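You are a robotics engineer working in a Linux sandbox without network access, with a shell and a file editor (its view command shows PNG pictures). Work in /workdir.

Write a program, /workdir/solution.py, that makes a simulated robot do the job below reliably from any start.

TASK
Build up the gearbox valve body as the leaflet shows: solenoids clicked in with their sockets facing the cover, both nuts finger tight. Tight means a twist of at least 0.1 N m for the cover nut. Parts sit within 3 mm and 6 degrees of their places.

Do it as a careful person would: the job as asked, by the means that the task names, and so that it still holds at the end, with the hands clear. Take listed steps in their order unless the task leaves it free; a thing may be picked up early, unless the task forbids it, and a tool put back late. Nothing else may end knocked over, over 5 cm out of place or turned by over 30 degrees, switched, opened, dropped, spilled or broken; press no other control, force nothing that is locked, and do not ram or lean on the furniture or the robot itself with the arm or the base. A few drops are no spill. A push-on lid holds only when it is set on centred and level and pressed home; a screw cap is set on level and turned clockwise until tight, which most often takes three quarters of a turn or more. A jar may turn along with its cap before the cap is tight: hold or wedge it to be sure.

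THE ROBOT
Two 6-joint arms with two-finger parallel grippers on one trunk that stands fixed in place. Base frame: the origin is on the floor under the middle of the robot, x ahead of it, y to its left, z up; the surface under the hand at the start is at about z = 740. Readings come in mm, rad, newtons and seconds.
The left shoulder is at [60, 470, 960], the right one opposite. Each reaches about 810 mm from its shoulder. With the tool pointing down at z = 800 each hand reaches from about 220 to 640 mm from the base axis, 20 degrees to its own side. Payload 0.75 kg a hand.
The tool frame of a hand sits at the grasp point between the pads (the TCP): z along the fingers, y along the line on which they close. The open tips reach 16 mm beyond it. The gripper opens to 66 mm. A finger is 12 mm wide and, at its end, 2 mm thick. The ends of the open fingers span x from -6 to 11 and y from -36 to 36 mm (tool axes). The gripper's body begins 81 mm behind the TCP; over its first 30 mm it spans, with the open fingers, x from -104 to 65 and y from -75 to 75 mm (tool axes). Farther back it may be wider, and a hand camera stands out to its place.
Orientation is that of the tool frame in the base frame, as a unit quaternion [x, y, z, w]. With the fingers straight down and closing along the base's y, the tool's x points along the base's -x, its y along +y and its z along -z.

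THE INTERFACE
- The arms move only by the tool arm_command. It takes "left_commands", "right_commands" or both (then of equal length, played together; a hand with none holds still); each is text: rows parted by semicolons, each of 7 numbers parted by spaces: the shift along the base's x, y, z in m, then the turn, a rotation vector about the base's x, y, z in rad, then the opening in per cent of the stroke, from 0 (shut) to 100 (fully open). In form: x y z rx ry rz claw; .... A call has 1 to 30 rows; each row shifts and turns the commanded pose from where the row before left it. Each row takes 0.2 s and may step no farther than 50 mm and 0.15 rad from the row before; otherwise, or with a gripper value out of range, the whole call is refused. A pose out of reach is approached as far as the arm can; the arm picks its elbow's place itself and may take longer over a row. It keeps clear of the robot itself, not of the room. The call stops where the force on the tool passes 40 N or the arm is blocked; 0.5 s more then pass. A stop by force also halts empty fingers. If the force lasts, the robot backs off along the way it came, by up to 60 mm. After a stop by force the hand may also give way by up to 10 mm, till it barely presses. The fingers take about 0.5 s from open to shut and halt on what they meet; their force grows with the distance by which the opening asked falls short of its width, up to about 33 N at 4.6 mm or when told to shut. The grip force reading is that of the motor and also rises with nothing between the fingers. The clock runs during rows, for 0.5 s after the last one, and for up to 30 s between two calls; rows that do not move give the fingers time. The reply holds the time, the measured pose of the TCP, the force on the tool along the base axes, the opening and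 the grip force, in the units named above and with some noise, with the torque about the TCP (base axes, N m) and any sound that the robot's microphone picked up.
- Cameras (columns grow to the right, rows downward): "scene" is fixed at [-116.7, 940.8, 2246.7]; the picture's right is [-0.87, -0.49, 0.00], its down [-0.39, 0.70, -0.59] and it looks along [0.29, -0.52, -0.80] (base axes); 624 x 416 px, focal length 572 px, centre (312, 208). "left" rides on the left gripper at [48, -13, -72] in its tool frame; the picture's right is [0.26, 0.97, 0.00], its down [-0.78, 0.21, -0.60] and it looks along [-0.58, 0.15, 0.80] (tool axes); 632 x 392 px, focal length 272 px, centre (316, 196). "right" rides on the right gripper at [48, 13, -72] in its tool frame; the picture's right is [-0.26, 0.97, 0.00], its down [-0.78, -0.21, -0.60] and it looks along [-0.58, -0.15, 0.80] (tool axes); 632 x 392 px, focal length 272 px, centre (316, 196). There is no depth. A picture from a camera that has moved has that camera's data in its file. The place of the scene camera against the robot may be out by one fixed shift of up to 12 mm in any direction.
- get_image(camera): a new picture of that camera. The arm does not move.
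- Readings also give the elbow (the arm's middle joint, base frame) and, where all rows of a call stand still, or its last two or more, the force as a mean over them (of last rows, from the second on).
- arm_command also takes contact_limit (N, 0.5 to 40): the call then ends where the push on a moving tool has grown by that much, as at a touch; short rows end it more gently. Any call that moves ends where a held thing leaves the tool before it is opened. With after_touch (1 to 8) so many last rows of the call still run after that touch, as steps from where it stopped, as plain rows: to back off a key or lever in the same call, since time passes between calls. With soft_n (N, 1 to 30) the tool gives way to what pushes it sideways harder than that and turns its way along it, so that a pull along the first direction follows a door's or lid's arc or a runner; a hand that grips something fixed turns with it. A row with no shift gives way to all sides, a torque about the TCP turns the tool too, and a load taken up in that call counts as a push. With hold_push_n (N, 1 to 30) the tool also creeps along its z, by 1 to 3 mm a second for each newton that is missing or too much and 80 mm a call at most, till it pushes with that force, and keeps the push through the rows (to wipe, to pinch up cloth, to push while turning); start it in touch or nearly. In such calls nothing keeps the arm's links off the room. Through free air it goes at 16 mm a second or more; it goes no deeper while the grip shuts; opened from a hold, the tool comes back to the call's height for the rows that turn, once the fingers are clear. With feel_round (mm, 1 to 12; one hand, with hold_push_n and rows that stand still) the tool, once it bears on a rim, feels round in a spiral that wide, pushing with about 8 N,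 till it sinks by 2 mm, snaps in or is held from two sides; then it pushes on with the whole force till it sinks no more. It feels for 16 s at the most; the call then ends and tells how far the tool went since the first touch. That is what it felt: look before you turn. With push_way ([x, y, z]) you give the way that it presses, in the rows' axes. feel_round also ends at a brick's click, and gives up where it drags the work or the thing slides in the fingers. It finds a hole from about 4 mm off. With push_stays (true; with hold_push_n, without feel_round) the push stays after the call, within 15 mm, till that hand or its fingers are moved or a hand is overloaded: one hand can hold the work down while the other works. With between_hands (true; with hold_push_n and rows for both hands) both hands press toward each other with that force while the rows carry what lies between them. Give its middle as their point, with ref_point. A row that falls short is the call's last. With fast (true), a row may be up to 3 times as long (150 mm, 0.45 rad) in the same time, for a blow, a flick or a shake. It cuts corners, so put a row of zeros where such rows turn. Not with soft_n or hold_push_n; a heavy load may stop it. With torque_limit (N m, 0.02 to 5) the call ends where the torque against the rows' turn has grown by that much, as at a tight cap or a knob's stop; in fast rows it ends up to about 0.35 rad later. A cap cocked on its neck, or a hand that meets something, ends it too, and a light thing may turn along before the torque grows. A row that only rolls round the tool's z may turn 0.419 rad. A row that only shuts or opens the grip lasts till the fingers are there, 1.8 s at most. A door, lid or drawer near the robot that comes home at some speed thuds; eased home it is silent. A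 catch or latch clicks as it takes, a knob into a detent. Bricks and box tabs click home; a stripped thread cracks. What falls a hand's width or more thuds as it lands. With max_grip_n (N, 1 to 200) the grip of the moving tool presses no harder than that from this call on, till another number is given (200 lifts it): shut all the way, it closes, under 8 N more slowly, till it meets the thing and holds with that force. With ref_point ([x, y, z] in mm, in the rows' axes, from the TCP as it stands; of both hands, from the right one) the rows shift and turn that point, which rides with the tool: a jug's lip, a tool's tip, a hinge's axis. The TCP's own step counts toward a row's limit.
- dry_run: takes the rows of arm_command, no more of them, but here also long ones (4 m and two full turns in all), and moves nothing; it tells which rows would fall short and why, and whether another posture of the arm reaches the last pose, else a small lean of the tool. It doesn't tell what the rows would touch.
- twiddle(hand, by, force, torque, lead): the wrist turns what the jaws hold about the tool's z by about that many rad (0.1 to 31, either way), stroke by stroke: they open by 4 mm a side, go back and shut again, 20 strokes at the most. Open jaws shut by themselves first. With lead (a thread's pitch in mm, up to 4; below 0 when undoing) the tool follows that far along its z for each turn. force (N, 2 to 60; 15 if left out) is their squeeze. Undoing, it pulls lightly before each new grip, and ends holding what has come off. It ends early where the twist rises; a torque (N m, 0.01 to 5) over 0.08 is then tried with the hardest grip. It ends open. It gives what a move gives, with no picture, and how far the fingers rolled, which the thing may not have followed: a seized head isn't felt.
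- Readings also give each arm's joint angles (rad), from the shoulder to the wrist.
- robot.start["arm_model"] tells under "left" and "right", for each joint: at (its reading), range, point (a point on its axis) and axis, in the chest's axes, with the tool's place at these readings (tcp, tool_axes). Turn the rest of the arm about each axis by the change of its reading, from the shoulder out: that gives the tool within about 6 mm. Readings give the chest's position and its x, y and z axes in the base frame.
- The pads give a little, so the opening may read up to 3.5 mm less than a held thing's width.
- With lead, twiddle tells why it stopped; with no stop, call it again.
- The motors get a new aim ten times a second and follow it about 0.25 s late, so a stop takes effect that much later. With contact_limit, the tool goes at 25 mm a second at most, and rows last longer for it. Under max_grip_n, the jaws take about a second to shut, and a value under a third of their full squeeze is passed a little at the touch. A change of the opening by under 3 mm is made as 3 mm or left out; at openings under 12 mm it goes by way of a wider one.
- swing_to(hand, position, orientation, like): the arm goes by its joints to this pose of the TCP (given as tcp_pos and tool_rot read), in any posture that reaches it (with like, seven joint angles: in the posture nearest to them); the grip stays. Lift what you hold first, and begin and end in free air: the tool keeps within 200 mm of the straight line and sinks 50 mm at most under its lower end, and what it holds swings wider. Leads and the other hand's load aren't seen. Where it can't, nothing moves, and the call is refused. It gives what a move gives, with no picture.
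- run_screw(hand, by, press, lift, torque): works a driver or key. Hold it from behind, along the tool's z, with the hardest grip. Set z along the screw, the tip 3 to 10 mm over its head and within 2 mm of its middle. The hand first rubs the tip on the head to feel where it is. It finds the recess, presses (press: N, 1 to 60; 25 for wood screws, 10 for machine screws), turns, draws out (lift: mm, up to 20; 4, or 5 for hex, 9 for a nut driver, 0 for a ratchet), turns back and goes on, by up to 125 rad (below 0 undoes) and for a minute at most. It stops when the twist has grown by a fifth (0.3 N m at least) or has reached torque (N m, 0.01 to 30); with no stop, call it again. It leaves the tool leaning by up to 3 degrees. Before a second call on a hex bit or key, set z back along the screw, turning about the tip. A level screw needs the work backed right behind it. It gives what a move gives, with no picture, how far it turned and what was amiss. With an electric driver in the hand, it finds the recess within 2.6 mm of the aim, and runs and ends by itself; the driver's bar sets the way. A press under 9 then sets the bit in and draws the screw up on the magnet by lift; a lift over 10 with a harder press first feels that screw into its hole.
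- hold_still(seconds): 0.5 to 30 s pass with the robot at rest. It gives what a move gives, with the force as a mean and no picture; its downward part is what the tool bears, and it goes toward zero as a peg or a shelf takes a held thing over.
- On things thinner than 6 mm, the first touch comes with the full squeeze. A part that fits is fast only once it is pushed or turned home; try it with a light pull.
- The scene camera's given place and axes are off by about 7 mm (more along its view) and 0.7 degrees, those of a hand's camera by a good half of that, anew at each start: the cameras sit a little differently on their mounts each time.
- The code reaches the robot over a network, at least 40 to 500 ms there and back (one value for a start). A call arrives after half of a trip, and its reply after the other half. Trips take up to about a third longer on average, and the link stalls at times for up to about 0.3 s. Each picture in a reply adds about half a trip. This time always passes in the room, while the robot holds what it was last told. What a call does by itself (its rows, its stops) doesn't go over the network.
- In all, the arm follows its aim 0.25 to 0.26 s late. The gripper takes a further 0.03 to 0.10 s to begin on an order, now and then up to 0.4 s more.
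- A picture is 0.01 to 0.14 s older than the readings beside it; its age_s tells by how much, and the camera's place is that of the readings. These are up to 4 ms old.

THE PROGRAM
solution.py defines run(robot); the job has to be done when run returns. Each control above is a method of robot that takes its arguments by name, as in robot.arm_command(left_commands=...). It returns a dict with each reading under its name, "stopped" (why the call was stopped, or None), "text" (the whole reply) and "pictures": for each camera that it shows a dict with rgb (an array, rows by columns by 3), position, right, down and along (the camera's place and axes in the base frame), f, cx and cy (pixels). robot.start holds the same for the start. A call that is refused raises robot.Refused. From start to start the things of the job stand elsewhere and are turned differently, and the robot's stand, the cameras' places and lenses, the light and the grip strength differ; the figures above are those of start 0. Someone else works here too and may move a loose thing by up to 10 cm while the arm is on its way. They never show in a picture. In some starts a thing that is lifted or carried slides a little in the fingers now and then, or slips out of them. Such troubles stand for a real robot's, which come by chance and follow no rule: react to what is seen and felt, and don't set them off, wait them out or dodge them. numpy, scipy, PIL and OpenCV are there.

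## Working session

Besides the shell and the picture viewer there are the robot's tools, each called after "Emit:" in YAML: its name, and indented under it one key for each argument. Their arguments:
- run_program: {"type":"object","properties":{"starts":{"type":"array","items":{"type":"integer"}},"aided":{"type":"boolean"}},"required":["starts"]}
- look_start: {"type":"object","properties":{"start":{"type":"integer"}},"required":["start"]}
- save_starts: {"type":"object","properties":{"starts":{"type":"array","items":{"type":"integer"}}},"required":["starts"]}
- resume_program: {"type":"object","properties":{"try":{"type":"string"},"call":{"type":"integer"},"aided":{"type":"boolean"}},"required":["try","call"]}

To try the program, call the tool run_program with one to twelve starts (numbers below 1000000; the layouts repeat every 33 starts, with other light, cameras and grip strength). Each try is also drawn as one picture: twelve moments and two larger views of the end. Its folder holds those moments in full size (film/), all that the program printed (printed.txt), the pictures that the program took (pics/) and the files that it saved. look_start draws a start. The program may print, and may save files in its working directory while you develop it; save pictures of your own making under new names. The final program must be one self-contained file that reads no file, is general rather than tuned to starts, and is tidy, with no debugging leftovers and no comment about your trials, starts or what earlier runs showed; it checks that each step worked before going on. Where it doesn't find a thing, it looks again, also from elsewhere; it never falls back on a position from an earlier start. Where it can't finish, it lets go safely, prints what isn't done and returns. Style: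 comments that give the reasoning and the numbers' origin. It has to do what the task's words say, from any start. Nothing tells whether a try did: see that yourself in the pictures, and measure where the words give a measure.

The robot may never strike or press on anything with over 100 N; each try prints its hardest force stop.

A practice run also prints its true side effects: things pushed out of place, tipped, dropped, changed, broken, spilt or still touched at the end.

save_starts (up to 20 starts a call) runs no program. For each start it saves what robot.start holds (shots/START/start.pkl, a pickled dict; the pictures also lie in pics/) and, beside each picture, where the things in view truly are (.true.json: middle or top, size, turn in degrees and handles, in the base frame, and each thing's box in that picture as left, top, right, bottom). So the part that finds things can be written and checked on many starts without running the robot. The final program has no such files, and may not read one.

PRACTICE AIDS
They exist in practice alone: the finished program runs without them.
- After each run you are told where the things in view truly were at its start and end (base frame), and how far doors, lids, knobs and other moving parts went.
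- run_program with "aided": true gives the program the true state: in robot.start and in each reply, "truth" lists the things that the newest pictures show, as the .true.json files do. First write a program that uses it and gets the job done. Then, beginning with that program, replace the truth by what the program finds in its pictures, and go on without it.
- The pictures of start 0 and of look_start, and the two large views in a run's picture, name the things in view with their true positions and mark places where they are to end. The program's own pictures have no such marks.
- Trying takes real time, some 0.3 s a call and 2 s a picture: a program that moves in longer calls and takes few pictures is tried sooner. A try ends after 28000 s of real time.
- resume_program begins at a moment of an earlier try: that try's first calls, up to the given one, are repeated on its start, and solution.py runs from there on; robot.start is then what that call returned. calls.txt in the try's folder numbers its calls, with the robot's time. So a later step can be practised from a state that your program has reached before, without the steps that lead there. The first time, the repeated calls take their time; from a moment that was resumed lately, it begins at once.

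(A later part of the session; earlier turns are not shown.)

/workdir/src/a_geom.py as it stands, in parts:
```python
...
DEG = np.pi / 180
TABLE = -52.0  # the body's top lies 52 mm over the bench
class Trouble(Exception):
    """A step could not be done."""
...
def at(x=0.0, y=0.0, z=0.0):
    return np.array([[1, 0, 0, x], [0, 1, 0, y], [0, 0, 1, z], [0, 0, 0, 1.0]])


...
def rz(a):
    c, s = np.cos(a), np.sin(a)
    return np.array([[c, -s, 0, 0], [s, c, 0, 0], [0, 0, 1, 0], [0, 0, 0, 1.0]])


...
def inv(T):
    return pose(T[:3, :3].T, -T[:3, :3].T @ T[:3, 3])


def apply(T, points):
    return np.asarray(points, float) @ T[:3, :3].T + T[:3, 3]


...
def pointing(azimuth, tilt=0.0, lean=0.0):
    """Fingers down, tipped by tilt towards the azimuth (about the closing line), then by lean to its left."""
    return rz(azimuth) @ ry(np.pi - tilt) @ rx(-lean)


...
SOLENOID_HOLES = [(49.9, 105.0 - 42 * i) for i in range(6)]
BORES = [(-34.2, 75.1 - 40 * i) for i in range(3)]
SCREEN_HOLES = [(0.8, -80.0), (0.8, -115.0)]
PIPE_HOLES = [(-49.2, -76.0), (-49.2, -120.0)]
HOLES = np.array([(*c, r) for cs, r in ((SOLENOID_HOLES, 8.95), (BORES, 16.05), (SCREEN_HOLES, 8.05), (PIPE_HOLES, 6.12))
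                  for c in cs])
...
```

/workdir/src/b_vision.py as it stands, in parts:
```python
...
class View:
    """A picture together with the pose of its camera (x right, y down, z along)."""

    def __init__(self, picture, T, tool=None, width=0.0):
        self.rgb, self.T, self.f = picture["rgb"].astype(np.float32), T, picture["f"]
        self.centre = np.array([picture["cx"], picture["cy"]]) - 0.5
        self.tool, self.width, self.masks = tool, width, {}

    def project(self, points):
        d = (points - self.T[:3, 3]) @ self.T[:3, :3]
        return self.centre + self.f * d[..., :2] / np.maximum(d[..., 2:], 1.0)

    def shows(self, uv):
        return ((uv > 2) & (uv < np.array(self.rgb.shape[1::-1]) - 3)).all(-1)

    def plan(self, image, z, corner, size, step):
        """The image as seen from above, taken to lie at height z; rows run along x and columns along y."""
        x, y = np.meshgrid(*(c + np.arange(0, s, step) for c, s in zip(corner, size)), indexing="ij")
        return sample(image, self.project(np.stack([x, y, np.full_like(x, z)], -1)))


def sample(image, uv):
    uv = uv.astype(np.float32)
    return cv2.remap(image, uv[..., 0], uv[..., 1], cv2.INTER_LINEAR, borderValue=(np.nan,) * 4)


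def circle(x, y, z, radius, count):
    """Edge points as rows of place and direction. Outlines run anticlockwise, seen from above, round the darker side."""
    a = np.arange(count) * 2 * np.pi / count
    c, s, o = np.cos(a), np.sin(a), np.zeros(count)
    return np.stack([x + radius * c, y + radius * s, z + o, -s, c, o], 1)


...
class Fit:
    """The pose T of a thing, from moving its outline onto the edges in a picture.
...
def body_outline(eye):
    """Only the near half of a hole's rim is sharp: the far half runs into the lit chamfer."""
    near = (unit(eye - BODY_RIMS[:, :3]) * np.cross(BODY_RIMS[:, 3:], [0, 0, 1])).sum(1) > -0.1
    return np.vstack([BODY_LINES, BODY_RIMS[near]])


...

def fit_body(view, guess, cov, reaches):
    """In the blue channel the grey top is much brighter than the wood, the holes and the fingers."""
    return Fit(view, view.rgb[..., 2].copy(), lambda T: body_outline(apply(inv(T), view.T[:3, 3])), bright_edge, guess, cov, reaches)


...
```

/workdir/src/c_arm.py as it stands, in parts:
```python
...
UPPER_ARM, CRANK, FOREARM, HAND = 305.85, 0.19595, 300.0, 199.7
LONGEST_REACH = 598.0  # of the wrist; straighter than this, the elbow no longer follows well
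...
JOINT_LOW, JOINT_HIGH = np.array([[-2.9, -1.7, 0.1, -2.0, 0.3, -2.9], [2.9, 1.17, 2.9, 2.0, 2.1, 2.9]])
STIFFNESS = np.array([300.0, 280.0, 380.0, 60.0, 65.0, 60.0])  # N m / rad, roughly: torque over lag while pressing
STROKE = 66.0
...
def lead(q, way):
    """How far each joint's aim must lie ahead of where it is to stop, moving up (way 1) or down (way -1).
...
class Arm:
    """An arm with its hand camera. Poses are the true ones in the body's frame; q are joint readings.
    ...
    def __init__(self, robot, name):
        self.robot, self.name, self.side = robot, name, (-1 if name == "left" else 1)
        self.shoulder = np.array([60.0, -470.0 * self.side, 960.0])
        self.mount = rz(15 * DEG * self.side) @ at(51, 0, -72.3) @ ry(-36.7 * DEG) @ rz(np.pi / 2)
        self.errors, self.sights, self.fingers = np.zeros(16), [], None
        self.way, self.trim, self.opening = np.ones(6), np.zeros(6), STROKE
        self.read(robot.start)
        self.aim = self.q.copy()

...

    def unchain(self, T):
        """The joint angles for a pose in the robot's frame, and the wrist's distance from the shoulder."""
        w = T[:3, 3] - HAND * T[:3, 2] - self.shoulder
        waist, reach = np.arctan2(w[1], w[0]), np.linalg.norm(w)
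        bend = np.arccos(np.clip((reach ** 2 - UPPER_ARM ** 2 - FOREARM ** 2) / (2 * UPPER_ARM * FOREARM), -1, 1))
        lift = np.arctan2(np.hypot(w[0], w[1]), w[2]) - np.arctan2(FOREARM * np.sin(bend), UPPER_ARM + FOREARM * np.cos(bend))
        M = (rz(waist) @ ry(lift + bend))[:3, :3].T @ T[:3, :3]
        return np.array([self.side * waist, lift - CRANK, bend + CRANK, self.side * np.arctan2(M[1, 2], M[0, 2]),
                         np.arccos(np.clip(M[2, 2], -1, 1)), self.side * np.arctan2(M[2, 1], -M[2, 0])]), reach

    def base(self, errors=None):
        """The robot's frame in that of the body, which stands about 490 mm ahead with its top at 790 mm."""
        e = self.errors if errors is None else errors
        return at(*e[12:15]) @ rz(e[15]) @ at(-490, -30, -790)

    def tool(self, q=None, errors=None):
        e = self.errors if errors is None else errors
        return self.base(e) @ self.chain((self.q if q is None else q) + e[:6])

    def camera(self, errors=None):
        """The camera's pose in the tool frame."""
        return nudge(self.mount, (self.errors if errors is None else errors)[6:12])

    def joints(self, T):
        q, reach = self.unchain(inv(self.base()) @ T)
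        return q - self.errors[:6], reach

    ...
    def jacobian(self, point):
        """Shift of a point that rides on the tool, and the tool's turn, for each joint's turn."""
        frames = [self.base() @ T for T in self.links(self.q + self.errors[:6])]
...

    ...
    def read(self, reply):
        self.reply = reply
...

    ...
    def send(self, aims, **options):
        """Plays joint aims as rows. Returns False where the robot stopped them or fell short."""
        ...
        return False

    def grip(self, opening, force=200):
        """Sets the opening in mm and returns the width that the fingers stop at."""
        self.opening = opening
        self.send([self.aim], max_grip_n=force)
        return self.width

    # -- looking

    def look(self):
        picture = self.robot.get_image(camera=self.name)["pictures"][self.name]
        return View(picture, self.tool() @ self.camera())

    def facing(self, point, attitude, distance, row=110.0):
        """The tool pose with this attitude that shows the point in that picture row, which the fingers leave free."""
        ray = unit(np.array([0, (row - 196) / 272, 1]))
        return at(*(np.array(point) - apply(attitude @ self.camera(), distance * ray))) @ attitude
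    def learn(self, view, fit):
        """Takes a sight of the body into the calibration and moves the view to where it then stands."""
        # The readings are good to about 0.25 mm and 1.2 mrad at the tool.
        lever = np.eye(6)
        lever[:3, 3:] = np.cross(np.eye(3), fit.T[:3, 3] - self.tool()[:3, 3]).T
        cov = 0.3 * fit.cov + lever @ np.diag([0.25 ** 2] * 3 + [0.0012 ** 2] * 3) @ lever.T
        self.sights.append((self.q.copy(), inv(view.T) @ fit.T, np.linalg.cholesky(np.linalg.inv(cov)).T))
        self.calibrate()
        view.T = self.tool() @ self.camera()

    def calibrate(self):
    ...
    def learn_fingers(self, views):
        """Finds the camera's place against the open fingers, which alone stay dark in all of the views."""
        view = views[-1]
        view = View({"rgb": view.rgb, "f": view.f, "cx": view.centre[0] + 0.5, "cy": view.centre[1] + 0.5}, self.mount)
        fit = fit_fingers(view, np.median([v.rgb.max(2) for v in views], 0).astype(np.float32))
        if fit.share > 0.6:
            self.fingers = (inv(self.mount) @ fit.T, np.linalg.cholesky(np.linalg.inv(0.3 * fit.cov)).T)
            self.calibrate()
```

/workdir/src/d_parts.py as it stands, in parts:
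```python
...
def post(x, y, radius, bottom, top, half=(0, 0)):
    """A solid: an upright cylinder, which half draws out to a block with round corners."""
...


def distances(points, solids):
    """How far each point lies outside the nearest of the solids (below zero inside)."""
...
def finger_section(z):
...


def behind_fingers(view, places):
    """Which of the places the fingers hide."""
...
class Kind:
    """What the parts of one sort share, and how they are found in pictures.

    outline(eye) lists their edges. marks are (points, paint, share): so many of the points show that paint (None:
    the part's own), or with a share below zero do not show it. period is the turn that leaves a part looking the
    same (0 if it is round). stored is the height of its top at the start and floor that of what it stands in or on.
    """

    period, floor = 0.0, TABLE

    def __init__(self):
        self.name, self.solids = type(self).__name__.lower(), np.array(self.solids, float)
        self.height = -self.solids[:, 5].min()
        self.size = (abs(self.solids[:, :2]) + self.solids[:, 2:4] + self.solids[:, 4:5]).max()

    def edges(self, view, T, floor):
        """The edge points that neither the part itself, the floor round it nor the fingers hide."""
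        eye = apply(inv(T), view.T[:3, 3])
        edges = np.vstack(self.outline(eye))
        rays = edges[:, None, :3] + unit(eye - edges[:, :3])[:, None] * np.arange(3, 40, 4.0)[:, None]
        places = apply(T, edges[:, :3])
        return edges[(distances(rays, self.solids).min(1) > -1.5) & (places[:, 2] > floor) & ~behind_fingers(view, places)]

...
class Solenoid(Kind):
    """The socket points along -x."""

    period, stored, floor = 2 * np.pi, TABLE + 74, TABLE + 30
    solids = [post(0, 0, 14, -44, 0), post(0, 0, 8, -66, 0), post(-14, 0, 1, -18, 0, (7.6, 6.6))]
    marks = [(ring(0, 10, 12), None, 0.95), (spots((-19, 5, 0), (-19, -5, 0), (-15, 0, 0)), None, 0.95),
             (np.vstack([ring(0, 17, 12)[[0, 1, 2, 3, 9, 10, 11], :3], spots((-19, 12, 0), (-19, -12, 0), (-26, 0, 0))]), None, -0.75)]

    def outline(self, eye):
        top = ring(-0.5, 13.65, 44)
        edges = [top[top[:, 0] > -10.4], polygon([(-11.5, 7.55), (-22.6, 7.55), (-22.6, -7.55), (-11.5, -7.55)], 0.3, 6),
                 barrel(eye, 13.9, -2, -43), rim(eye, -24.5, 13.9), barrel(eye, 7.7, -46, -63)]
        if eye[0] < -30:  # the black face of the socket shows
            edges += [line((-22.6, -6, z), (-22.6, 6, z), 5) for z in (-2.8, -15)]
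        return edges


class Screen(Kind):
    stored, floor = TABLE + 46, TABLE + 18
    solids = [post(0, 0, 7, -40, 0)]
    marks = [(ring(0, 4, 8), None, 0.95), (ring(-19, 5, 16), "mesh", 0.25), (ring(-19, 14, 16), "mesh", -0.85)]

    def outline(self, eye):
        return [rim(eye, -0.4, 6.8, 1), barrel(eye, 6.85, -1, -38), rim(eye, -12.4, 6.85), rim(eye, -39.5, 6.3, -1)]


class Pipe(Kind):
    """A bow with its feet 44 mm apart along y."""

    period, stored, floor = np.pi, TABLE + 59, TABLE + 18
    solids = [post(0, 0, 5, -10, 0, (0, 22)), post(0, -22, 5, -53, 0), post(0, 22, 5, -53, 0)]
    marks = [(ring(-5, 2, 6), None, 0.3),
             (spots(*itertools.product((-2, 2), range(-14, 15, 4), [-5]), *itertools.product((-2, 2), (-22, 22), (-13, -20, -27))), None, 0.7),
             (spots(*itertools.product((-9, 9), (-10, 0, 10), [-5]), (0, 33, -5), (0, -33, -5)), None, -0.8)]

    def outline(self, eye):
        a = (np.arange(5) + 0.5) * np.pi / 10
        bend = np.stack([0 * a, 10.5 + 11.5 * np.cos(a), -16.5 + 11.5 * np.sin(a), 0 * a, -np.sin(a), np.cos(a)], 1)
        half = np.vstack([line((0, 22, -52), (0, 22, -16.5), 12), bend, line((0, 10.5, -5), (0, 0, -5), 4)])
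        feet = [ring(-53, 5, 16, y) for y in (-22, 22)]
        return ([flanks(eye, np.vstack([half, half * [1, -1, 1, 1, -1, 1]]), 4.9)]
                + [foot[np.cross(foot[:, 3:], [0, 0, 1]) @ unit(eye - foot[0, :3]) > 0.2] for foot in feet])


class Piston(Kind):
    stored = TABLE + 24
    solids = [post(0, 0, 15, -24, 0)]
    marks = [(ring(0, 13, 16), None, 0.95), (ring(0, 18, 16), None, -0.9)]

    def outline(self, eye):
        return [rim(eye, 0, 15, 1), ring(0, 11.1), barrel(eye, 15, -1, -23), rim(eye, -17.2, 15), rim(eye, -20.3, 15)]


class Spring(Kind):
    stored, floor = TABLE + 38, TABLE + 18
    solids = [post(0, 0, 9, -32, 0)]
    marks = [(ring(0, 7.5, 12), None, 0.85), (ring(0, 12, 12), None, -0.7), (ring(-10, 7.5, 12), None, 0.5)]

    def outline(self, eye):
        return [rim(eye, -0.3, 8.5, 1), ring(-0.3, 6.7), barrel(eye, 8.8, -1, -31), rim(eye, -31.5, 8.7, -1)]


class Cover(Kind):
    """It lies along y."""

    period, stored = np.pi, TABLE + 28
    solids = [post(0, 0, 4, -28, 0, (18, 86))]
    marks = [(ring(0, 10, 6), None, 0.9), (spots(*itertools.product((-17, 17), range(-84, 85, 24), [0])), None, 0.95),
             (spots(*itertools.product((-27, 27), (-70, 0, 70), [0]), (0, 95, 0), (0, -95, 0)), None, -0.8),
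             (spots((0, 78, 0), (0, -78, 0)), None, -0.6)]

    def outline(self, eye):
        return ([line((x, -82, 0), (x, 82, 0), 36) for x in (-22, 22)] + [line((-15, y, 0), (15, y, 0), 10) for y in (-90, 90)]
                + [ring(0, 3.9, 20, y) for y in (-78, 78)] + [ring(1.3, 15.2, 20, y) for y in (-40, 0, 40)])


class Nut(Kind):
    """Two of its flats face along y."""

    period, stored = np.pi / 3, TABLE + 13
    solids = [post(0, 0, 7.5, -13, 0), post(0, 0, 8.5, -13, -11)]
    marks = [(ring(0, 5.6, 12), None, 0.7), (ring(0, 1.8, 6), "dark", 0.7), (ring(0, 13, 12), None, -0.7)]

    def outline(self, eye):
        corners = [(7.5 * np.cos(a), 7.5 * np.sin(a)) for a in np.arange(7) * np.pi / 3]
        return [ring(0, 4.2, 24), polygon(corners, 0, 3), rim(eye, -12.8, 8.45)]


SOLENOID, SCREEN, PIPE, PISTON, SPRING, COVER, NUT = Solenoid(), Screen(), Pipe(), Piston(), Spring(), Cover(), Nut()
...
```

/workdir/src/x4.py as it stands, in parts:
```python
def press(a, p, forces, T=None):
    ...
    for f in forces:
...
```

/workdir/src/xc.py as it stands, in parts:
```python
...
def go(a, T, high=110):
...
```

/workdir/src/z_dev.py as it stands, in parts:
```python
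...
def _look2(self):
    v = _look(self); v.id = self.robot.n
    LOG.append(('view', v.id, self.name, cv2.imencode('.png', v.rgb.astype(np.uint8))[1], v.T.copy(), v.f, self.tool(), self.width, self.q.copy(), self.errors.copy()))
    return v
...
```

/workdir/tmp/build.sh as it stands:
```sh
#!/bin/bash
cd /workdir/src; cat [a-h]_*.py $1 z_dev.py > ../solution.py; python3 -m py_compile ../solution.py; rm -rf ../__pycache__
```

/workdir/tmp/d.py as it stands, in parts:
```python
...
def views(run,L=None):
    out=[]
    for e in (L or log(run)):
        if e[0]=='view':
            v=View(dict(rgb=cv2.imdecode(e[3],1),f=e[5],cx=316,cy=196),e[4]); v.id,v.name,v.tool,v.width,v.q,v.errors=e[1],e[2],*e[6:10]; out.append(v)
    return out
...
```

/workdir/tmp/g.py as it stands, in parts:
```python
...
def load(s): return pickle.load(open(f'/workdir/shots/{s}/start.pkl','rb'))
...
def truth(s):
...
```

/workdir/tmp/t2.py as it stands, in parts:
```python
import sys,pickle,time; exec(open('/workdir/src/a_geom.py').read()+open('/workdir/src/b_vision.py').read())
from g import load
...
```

View /workdir/tmp/a.png

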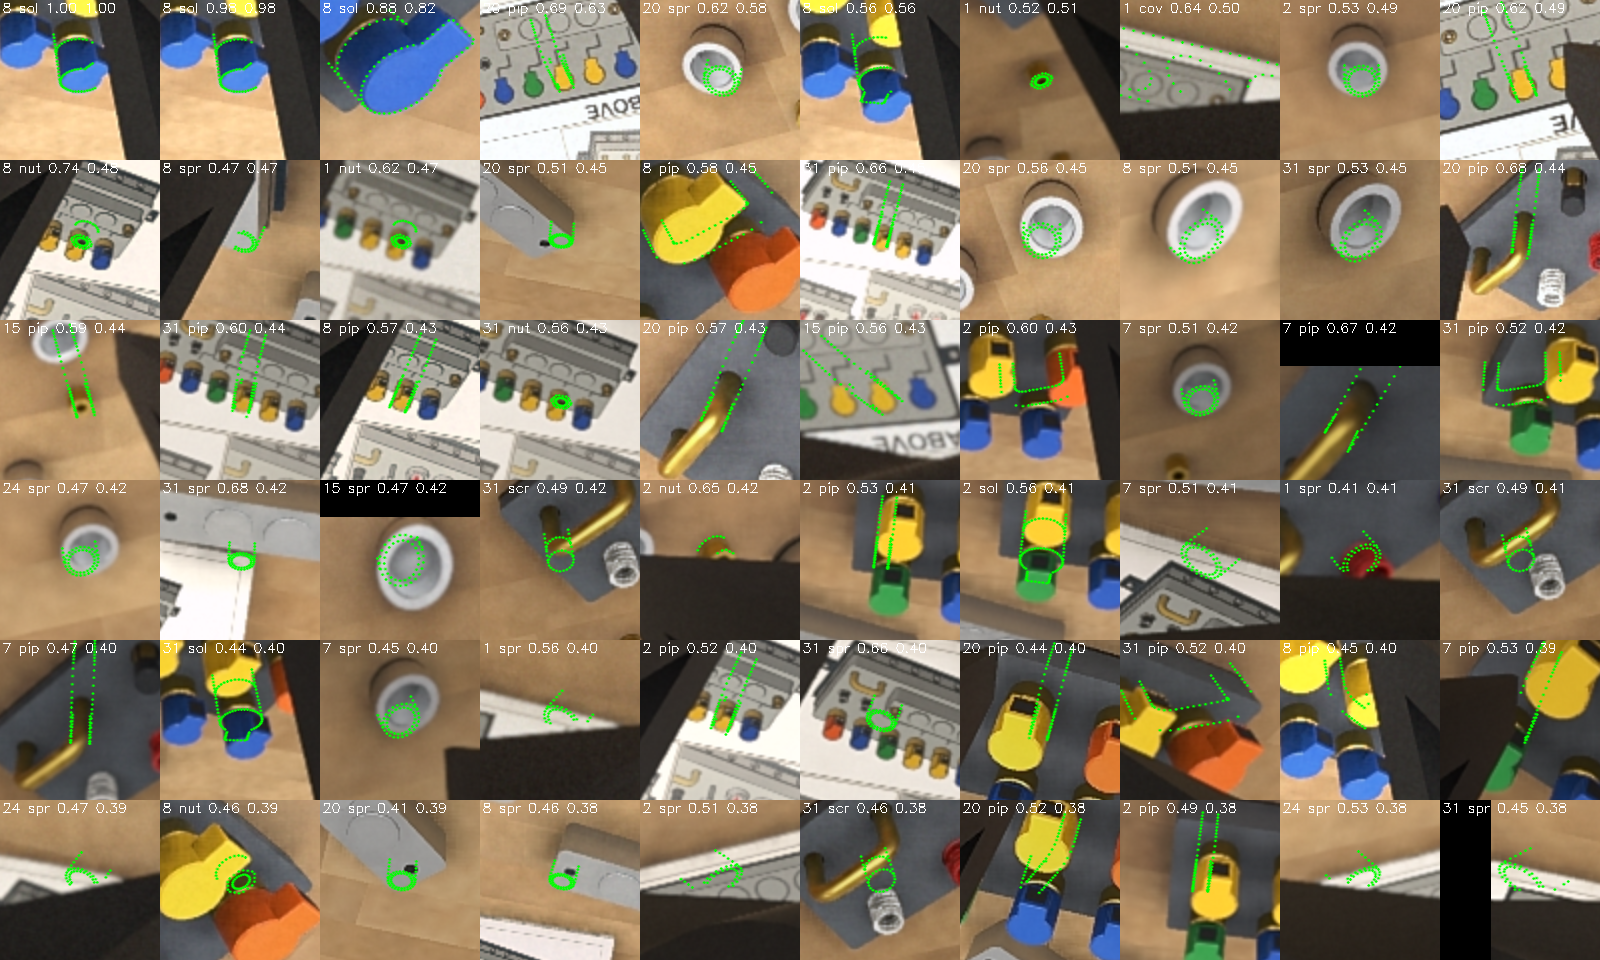

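```bash
cd /workdir/src && python3 - <<'E'
s=open('c_arm.py').read()
s=s.replace('''        bend = np.arccos(np.clip((reach ** 2 - UPPER_ARM ** 2 - FOREARM ** 2) / (2 * UPPER_ARM * FOREARM), -1, 1))''','''        bend = np.arccos(np.clip((min(reach, longest) ** 2 - UPPER_ARM ** 2 - FOREARM ** 2) / (2 * UPPER_ARM * FOREARM), -1, 1))''')
s=s.replace('''    def unchain(self, T):
        """The joint angles for a pose in the robot's frame, and the wrist's distance from the shoulder."""''','''    def unchain(self, T, longest=np.inf):
        """The joint angles for a pose in the robot's frame, and the distance from shoulder to wrist that it needs."""''')
s=s.replace("q, reach = self.unchain(inv(self.base()) @ T)\n","q, reach = self.unchain(inv(self.base()) @ T, LONGEST_REACH)\n")
s=s.replace("self.errors, self.sights, self.fingers = np.zeros(16), [], None","self.errors, self.sights, self.fingers, self.tint = np.zeros(16), [], None, np.ones(3)")
s=s.replace("self.way, self.trim, self.opening = np.ones(6), np.zeros(6), STROKE","self.way, self.trim, self.opening, self.parked = np.ones(6), np.zeros(6), STROKE, False\n        self.part = self.hold = None  # what the hand holds, and its pose in the tool frame")
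s=s.replace('''        return View(picture, self.tool() @ self.camera())''','''        return View(picture["rgb"] / self.tint, picture["f"], (picture["cx"], picture["cy"]), self.tool() @ self.camera(), self.tool(), self.width)''')
s=s.replace("        view.T = self.tool() @ self.camera()\n","        view.tool, view.T = self.tool(), self.tool() @ self.camera()\n")
s=s.replace('''        view = View({"rgb": view.rgb, "f": view.f, "cx": view.centre[0] + 0.5, "cy": view.centre[1] + 0.5}, self.mount)''','''        view = View(view.rgb, view.f, view.centre + 0.5, self.mount, np.eye(4), STROKE)''')
s=s.replace("at(-490, -30, -790)","at(-490, -30, -792)").replace("its top at 790 mm","its top at 792 mm")
s=s.replace('''    # -- looking
''','''    def press(self, T, point, force):
        """Aims for T and beyond it by as much as the joints give under this downward force at the point."""
        q = self.joints(T)[0]
        give = self.jacobian(np.array(point, float))[:3].T @ [0, 0, -force] / 1000 / STIFFNESS
        return self.send([q + lead(q, self.way) + self.trim + give] * 2)

    def relax(self):
        """Takes the push off, so that the hand stays put when it lets go."""
        self.send([self.q + (lead(self.q, np.ones(6)) + lead(self.q, -np.ones(6))) / 2 + self.trim])

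    # -- looking
''')
s+='''
    def learn_tint(self, views):
        """The body's top is neutral grey, which tells the camera's colour cast."""
        places = np.array(list(itertools.product(range(-15, 35, 5), range(-60, 120, 5), [0])), float)
        colours = np.vstack([sample(view.rgb, view.project(places)[None])[0] for view in views])
        colours = colours[colours.sum(1) > np.nanmedian(colours.sum(1))]
        self.tint = np.median(colours / colours.mean(1, keepdims=True), 0)
'''
open('c_arm.py','w').write(s)
s=open('b_vision.py').read()
s=s.replace('''    def __init__(self, picture, T, tool=None, width=0.0):
        self.rgb, self.T, self.f = picture["rgb"].astype(np.float32), T, picture["f"]
        self.centre = np.array([picture["cx"], picture["cy"]]) - 0.5
''','''    def __init__(self, rgb, f, centre, T, tool, width):
        self.rgb, self.f, self.centre, self.T = rgb.astype(np.float32), f, np.array(centre) - 0.5, T
''').replace("its camera (x right, y down, z along).","its camera (x right, y down, z along), and the hand's pose and opening.")
s=s.replace('''def fit_body(view, guess, cov, reaches):
    """In the blue channel the grey top is much brighter than the wood, the holes and the fingers."""
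    return Fit(view, view.rgb[..., 2].copy(), lambda T: body_outline(apply(inv(T), view.T[:3, 3])), bright_edge, guess, cov, reaches)''','''def fit_body(view, guess, cov, reaches, hidden=None):
    """In the blue channel the grey top is much brighter than the wood, the holes and the fingers."""
    edges = body_outline(apply(inv(guess), view.T[:3, 3]))
    edges = edges[~hidden(edges[:, :3])] if hidden else edges
    return Fit(view, view.rgb[..., 2].copy(), lambda T: edges, bright_edge, guess, cov, reaches)''')
open('b_vision.py','w').write(s)
s=open('a_geom.py').read()
s=s.replace("HOLES = np.array([(*c","STUDS, STUD_TOP = [(-34.2, 113.1), (-34.2, -42.9)], 36.5\nHOLES = np.array([(*c",1)
open('a_geom.py','w').write(s)
s=open('d_parts.py').read()
s=s.replace('''    same (0 if it is round). stored is the height of its top at the start and floor that of what it stands in or on.
    """

    period, floor = 0.0, TABLE
''','''    same (0 if it is round). stored is the height of its top at the start and floor that of what it stands in or on.
    The fingers take it where it is width wide and reach depth below its top, facing one of the azimuths.
    """

    period, floor, azimuths, pad = 0.0, TABLE, [0.0], 4.3
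''')
s=s.replace('''    def edges(self, view, T, floor):''','''    def turns(self):
        """The turns that make no difference to the part."""
        return np.arange(0, 2 * np.pi - 0.01, self.period or 15 * DEG)

    def hold(self, azimuth, tilt):
        """The part's pose in the tool frame. Its axis crosses the pads 5 mm behind the tips, so at any tilt it leaves
        them near their lowest corner."""
        T = pointing(azimuth, tilt) @ at(-self.pad, 0, -11.4)
        return inv(at(z=-self.depth - apply(T, [(-0.4, 0, 16.3), (9.4, 0, 16.3)])[:, 2].min()) @ T)

    def edges(self, view, T, floor):''')
s=s.replace("    period, stored, floor = 2 * np.pi, TABLE + 74, TABLE + 30\n","    period, stored, floor = 2 * np.pi, TABLE + 74, TABLE + 30\n    width, depth, azimuths = 28, 18, np.arange(-20, 21, 5) * DEG  # turned farther, a pad meets the socket\n")
s=s.replace("    stored, floor = TABLE + 46, TABLE + 18\n","    stored, floor, width, depth = TABLE + 46, TABLE + 18, 14, 12\n")
s=s.replace("    period, stored, floor = np.pi, TABLE + 59, TABLE + 18\n","    period, stored, floor, width, depth, azimuths = np.pi, TABLE + 59, TABLE + 18, 10, 13, [np.pi / 2]\n")
s=s.replace("    stored = TABLE + 24\n","    stored, width, depth = TABLE + 24, 30, 8\n")
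s=s.replace("    stored, floor = TABLE + 38, TABLE + 18\n","    stored, floor, width, depth = TABLE + 38, TABLE + 18, 18, 11\n")
s=s.replace("    period, stored = np.pi, TABLE + 28\n","    period, stored, width, depth, azimuths = np.pi, TABLE + 28, 44, 20, [np.pi / 2]\n")
s=s.replace("    period, stored = np.pi / 3, TABLE + 13\n","    period, stored, width, depth = np.pi / 3, TABLE + 13, 13, 9\n    pad = 0.0  # it has to sit on the wrist's axis to be screwed on\n")
s=s[:s.index('STOCK =')]
open('d_parts.py','w').write(s)
s=open('../tmp/d.py').read()
s=s.replace("View(dict(rgb=cv2.imdecode(e[3],1),f=e[5],cx=316,cy=196),e[4])","View(cv2.imdecode(e[3],1),e[5],(316,196),e[4],e[6],e[7])")
open('../tmp/d.py','w').write(s)
s=open('z_dev.py').read()
s=s.replace("v.rgb.astype(np.uint8)","np.clip(v.rgb + .5, 0, 255).astype(np.uint8)")
open('z_dev.py','w').write(s)
E
cat > e_plan.py <<'E'


# ---------------------------------------------------------------- what stands where, and how to reach it

class Part:
    """A part and where it is; floor is the height of what it stands in or on."""

    def __init__(self, kind, paint, T, floor):
        self.kind, self.paint, self.T, self.floor, self.score = kind, paint, T, floor, 0.0


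class Seat:
    """A place for a part. Its foot enters there at the height of mouth."""

    def __init__(self, kind, paint, place, top, mouth=0.0):
        self.kind, self.paint, self.T, self.mouth = kind, paint, at(*place, top), mouth


# The leaflet's steps in their order, with the colours as it shows them from the robot's left to its right. The
# solenoids go in from the far end, so that a vacant hole is at hand to pass them from one arm to the other.
LEAFLET = ([Seat(SOLENOID, paint, hole, 44) for hole, paint in zip(SOLENOID_HOLES, ("blue", "yellow", "yellow", "green", "blue", "orange"))][::-1]
           + [Seat(SCREEN, "black", hole, 16) for hole in SCREEN_HOLES] + [Seat(PIPE, "brass", np.mean(PIPE_HOLES, 0), 29)]
           + [Seat(PISTON, "grey", bore, 6) for bore in BORES]
           + [Seat(SPRING, paint, bore, 19, 6) for bore, paint in zip(BORES, ("red", "white", "purple"))]
           + [Seat(COVER, "grey", BORES[1], 28, STUD_TOP)] + [Seat(NUT, "brass", stud, 41, STUD_TOP) for stud in STUDS])

BODY = [post(2.7, 0, 8, TABLE, 0, (64, 127)), post(2.7, 0, 4, TABLE, -25, (78, 143)), post(2.7, 0, 4, TABLE, -38, (12, 162)),
        *(post(*stud, 4, 0, STUD_TOP) for stud in STUDS)]
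CLEAR = 60.0  # a height that is over all things on the bench; the solenoids' tops are at 44
TILTS = np.arange(0, 46, 5) * DEG  # tipped farther, the camera would lie lower than the fingertips


def finger_points(opening):
    z = np.r_[np.arange(16.3, -18, -4.2), -25, -33, -48, -60]
    low, high, thick = finger_section(z)
    return np.vstack([np.c_[low + u * (high - low), side * (opening / 2 + v * thick), z]
                      for u, v in ((0, 0), (1, 0), (0.1, 0.8), (0.5, 1), (0.9, 0.8)) for side in (-1, 1)])


# The fingers' rail, the camera and the housing, as seen from the fingers (tool frame).
HAND_POINTS = np.array([*itertools.product((-24, 0, 24), np.linspace(-76, 76, 9), [-74]), *itertools.product((44, 66), (-24, -8, 8, 24), (-70, -92)),
                        *itertools.product(np.linspace(-106, -40, 4), (-28, 0, 28), [-95])], float)


class Bench:
    """The things on the bench, as far as they are known."""

    def __init__(self):
        self.loose, self.fitted, self.trays = [], [], []

    def clearance(self, points, skip=None, body=BODY):
        """How far the points keep from everything but skip."""
        things = [(part.T, part.kind.solids) for part in self.loose + self.fitted if part is not skip]
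        flat = points.reshape(-1, 3)
        gaps = distances(flat, body + self.trays)
        for T, solids in things:
            near = np.flatnonzero((flat[:, 2] < T[2, 3] + 40) & (abs(flat[:, :2] - T[:2, 3]).max(1) < 130))
            gaps[near] = np.minimum(gaps[near], distances(apply(inv(T), flat[near]), solids))
        return gaps.reshape(points.shape[:-1])

    def hides(self, view, places):
        """Which places on the body the fingers or a part hide."""
        rays = places[:, None] + (view.T[:3, 3] - places)[:, None] / view.T[2, 3] * np.arange(2, 48, 4.0)[:, None]
        return behind_fingers(view, places) | (self.clearance(rays, body=BODY[3:]).min(1) < 1.5)

    def strain(self, arm, poses, opening, skip=None):
        """A cost for having the hand at each of the poses: about 1 for each thing that is slightly awkward."""
        q, reach = (np.array(column) for column in zip(*map(arm.joints, poses)))
        # Towards full reach the elbow follows less and less exactly.
        cost = (np.maximum(reach - 560, 0) / 15) ** 2 + (q[:, 5] / 2) ** 2
        cost[(reach > LONGEST_REACH - 2) | (q < JOINT_LOW + 0.05).any(1) | (q > JOINT_HIGH - 0.05).any(1)] = np.inf
        live = np.flatnonzero(np.isfinite(cost))
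        if len(live):
            fingers, hand = (np.array([apply(poses[i], points) for i in live]) for points in (finger_points(opening), HAND_POINTS))
            fingers = self.clearance(fingers + [0, 0, 4], skip).min(1)  # the tips do come close to what the part stands on
            hand = np.minimum(self.clearance(hand, skip), hand[..., 2] - TABLE).min(1)
            cost[live] += (np.maximum(5 - fingers, 0) / 1.5) ** 2 + (np.maximum(15 - hand, 0) / 4) ** 2
        return cost

    def holds(self, arm, part, T, room):
        """For each way to hold the part, the least cost of having it at T, and the turn of the part that gives it."""
        kind = part.kind
        holds = [inv(kind.hold(azimuth, tilt)) for azimuth in kind.azimuths for tilt in TILTS]
        cost = self.strain(arm, [T @ rz(turn) @ hold for hold in holds for turn in kind.turns()], kind.width + 2 * room, part)
        cost = cost.reshape(len(holds), -1)
        return cost.min(1), kind.turns()[cost.argmin(1)]


class Carry:
    """The best way for one arm to take a part from start to a seat in one grip."""

    def __init__(self, bench, arm, part, start, seat):
        (taking, first), (leaving, last) = bench.holds(arm, part, start, 6), bench.holds(arm, part, seat.T, 3)
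        azimuth, tilt = np.array(list(itertools.product(part.kind.azimuths, TILTS))).T
        cost = taking + leaving + (tilt / (20 * DEG)) ** 2
        if part.kind is SOLENOID:
            cost += (azimuth / (18 * DEG)) ** 4
        if part.kind is NUT and seat.mouth > TABLE:
            cost[tilt > 0] = np.inf
        best = cost.argmin()
        self.arm, self.part, self.seat, self.cost = arm, part, seat, cost[best]
        self.hold, self.first, self.last = part.kind.hold(azimuth[best], tilt[best]), rz(first[best]), rz(last[best])
        self.tilt, self.azimuth = tilt[best], azimuth[best]


def stopovers(bench, part):
    """Free places where a part can be stood to change arms or grip: in front of the body, or in a vacant hole."""
    kind = part.kind
    if kind is SOLENOID:
        seats = [Seat(kind, part.paint, seat.T[:2, 3], 45.5) for seat in LEAFLET if seat.kind is kind and seat.paint != part.paint]
        return [seat for seat in seats if bench.clearance(apply(seat.T, [(0, 0, -5)]), part)[0] > 20]
    seats = [Seat(kind, part.paint, (x, y), TABLE + kind.height, TABLE) for x in (-175, -145) for y in range(-120, 121, 40)]
    foot = np.vstack([circle(x, y + side * half, -kind.height + 3, radius, 12)[:, :3]
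                      for x, y, _, half, radius, _, _ in kind.solids for side in (-1, 0, 1)])
    return [seat for seat in seats if bench.clearance(apply(seat.T, foot), part).min() > 25]


def plan(bench, arms, parts, seat):
    """The next carry on the way to the seat: straight there, or to a stopover where that is much easier."""
    def best(part, start, goal):
        return min((Carry(bench, arm, part, start, goal) for arm in arms), key=lambda carry: carry.cost)

    direct = min((best(part, part.T, seat) for part in parts), key=lambda carry: carry.cost)
    options = [(direct.cost, direct)]
    if direct.cost > 6:
        part = min(parts, key=lambda part: min(bench.holds(arm, part, part.T, 6)[0].min() for arm in arms))
        for stop in stopovers(bench, part):
            first = best(part, part.T, stop)
            options.append((first.cost + best(part, stop.T, seat).cost + 4, first))
    cost, carry = min(options, key=lambda option: option[0])
    if cost > 60:
        raise Trouble("no grip was found that reaches both the part and its place")
    carry.total = cost
    return carry
E
cd ../tmp; cat > a32.py <<'E'
from d import *
from g import truth, load
KINDS={k.name:k for k in (SOLENOID,SCREEN,PIPE,PISTON,SPRING,COVER,NUT)}
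class R: pass
for s in map(int,sys.argv[1:]):
    r=R(); r.start=load(s); TR=truth(s); arms=[Arm(r,'left'),Arm(r,'right')]
    ys=np.mean([t['centre'][1] for t in TR if 'solenoid' in t['name']])
    by=80 if ys>290 else -20
    body=[t for t in TR if 'body' in t['name']]
    for a in arms: a.errors[12:14]=[-2.5,30-by]
    B=Bench()
    for t in TR:
        K=KINDS.get(t['name'].split()[1])
        if not K: continue
        T=at(t['centre'][0]-492.5,t['centre'][1]-by,K.stored)@rz((t['yaw']+90)*DEG)@at(4.5 if K is SOLENOID else 0)
        B.loose.append(Part(K,'x',T,K.floor))
        if K.floor>TABLE: B.trays.append(post(*T[:2,3],32,TABLE,K.floor))
    out=[]; t0=time.time()
    for seat in LEAFLET:
        parts=[p for p in B.loose if p.kind is seat.kind][:1]
        if not parts: out.append(seat.kind.name[:3]+'?'); continue
        parts[0].paint=seat.paint; o=seat.kind.name[:3]
        for k in range(3):
            try: c=plan(B,arms,parts,seat)
            except Trouble: o+=' FAIL'; B.loose.remove(parts[0]); break
            o+=' %s%d/%.0f'%(c.arm.name[0].upper(),round(c.tilt/DEG),c.cost); c.part.T=c.seat.T
            if c.seat is seat: B.loose.remove(c.part); B.fitted.append(c.part); break
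        out.append(o)
    print(s,by,round(ys),'%.0fs'%(time.time()-t0),'|'.join(out))
E
export OMP_NUM_THREADS=1; python3 a32.py 0 1 2 7 8 20
```

```text
0 80 409 36s sol L10/0 L40/7|sol L35/5|sol L25/2|sol L15/1|sol L10/1|sol L5/1|scr R20/2|scr R15/1|pip R15/2|pis R30/2 L0/4|pis R20/1 L0/4|pis R30/7|spr R0/0 L0/0|spr R0/0 L0/0|spr L30/3|cov L0/1|nut?|nut?
1 80 348 35s sol L45/8|sol L35/5|sol L25/2|sol L15/1|sol L10/1|sol L5/1|scr L25/2|scr R15/1|pip R15/2|pis R5/0 L0/4|pis R40/9|pis R30/7|spr R0/0 L0/0|spr R0/0 L0/0|spr L30/2|cov L15/2|nut?|nut?
2 80 372 38s sol L10/0 L40/7|sol L25/6|sol L25/2|sol L15/1|sol L10/1|sol L5/1|scr R20/2|scr R15/1|pip R15/1|pis R0/0 L0/4|pis R15/1 L0/4|pis R30/7|spr R0/0 L0/0|spr R0/0 L0/0|spr L30/3|cov FAIL|nut?|nut?
7 -20 274 17s sol L35/6 R35/5|sol L25/4 R45/14|sol L20/1 L45/8|sol L35/6|sol L20/5|sol L15/2|scr R5/0|scr R0/0|pip R0/1|pis R30/7|pis R20/5|pis R30/7|spr R30/3|spr R20/1|spr R10/1|cov FAIL|nut?|nut?
8 80 388 35s sol L40/9|sol L10/0 L35/4|sol L25/3|sol L15/1|sol L10/1|sol?|scr R20/2|scr R15/1|pip R15/1|pis R20/1 L0/4|pis R5/0 L0/4|pis R30/7|spr R0/0 L0/0|spr R0/0 L0/0|spr R30/4|cov FAIL|nut R0/0 L0/0|nut?
20 -20 251 12s sol L25/4 R45/9|sol L45/7 R40/7|sol L20/1 L45/8|sol L40/9|sol L25/4|sol L20/1|scr R5/0|scr R0/0|pip R0/1|pis R30/6|pis R20/5|pis R10/4|spr R30/3|spr R20/1|spr R10/1|cov FAIL|nut?|nut?
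```

```bash
cd /workdir/tmp && export OMP_NUM_THREADS=1 && cat > a33.py <<'E'
from d import *
from g import truth, load
class R: pass
for s in range(33):
    r=R(); r.start=load(s); TR=truth(s); a=Arm(r,'left'); a.errors[12:14]=[-2.5,30]
    c=[t for t in TR if 'cover' in t['name'] and 'nut' not in t['name']]
    if not c: print(s,None); continue
    t=c[0]; T=at(t['centre'][0]-492.5,t['centre'][1],COVER.stored)@rz((t['yaw']+90)*DEG); out=[]
    for off in (0,30,60):
        best=(99,)
        for lean in range(0,41,2):
            for tilt in range(0,41,5):
                for az in (1,-1):
                    for sl in (1,-1):
                        for so in (1,-1):
                            H=T@at(0,so*off,-14)@pointing(az*np.pi/2,tilt*DEG,sl*lean*DEG)@at(-4,0,-11); q,re=a.joints(H)
                            if re<590 and (q>JOINT_LOW).all() and (q<JOINT_HIGH).all() and (lean,tilt)<best: best=(lean,tilt,az)
            if best[0]<99: break
        out.append(best)
    print(s,t['centre'][:2],t['yaw']+90,out)
E
python3 a33.py
```

```text
0 [609.0, 335.0] -14.0 [(0, 0, -1), (0, 0, -1), (0, 0, -1)]
1 [636.0, 365.0] 13.0 [(0, 0, -1), (0, 0, -1), (0, 0, -1)]
2 [696.0, 295.0] -11.0 [(20, 0, -1), (20, 0, -1), (20, 0, -1)]
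3 [617.0, 391.0] -7.0 [(0, 0, -1), (0, 0, -1), (0, 0, -1)]
4 [647.0, 368.0] 21.0 [(0, 5, -1), (0, 0, -1), (0, 0, -1)]
5 [582.0, 398.0] 3.0 [(0, 0, -1), (0, 0, -1), (0, 0, -1)]
6 [548.0, 426.0] -10.0 [(0, 0, -1), (0, 0, -1), (0, 0, -1)]
7 [669.0, 131.0] 10.0 [(16, 40, -1), (10, 35, -1), (6, 35, -1)]
8 [657.0, 326.0] -8.0 [(6, 10, -1), (6, 0, 1), (6, 0, -1)]
9 [643.0, 373.0] -29.0 [(0, 0, -1), (0, 0, -1), (0, 0, -1)]
10 [593.0, 395.0] -32.0 [(0, 0, -1), (0, 0, -1), (0, 0, -1)]
11 [701.0, 269.0] -3.0 [(20, 20, -1), (20, 10, -1), (18, 15, -1)]
12 [673.0, 136.0] 1.0 [(22, 35, -1), (18, 30, -1), (14, 35, -1)]
13 [677.0, 269.0] 22.0 [(0, 35, -1), (0, 25, -1), (0, 15, -1)]
14 [597.0, 334.0] 6.0 [(0, 0, -1), (0, 0, -1), (0, 0, -1)]
15 [676.0, 371.0] -13.0 [(10, 0, -1), (10, 0, -1), (10, 0, -1)]
16 [633.0, 260.0] -7.0 [(2, 25, -1), (2, 15, -1), (2, 10, -1)]
17 [593.0, 325.0] -23.0 [(0, 0, -1), (0, 0, -1), (0, 0, -1)]
18 [527.0, 346.0] 11.0 [(0, 0, -1), (0, 0, -1), (0, 0, -1)]
19 [613.0, 314.0] 33.0 [(0, 0, -1), (0, 0, -1), (0, 0, -1)]
20 [639.0, 278.0] -38.0 [(0, 25, 1), (0, 15, 1), (0, 5, 1)]
21 [614.0, 324.0] 14.0 [(0, 0, -1), (0, 0, -1), (0, 0, -1)]
22 [579.0, 412.0] 34.0 [(0, 0, -1), (0, 0, -1), (0, 0, -1)]
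23 [619.0, 236.0] -8.0 [(2, 15, -1), (0, 20, -1), (0, 10, -1)]
24 [654.0, 389.0] 30.0 [(0, 10, -1), (0, 0, -1), (0, 0, -1)]
25 [559.0, 389.0] -21.0 [(0, 0, -1), (0, 0, -1), (0, 0, -1)]
26 [622.0, 276.0] 23.0 [(0, 5, -1), (0, 0, -1), (0, 0, -1)]
27 [654.0, 295.0] 22.0 [(0, 15, -1), (0, 10, -1), (0, 0, -1)]
28 [614.0, 332.0] 0.0 [(0, 0, -1), (0, 0, -1), (0, 0, -1)]
29 [651.0, 269.0] 28.0 [(0, 15, -1), (0, 10, -1), (0, 0, -1)]
30 [689.0, 200.0] -7.0 [(24, 20, -1), (22, 20, -1), (22, 10, -1)]
31 [694.0, 347.0] 5.0 [(12, 20, -1), (10, 20, -1), (10, 15, -1)]
32 [663.0, 368.0] 0.0 [(4, 20, -1), (4, 10, -1), (4, 0, 1)]
```

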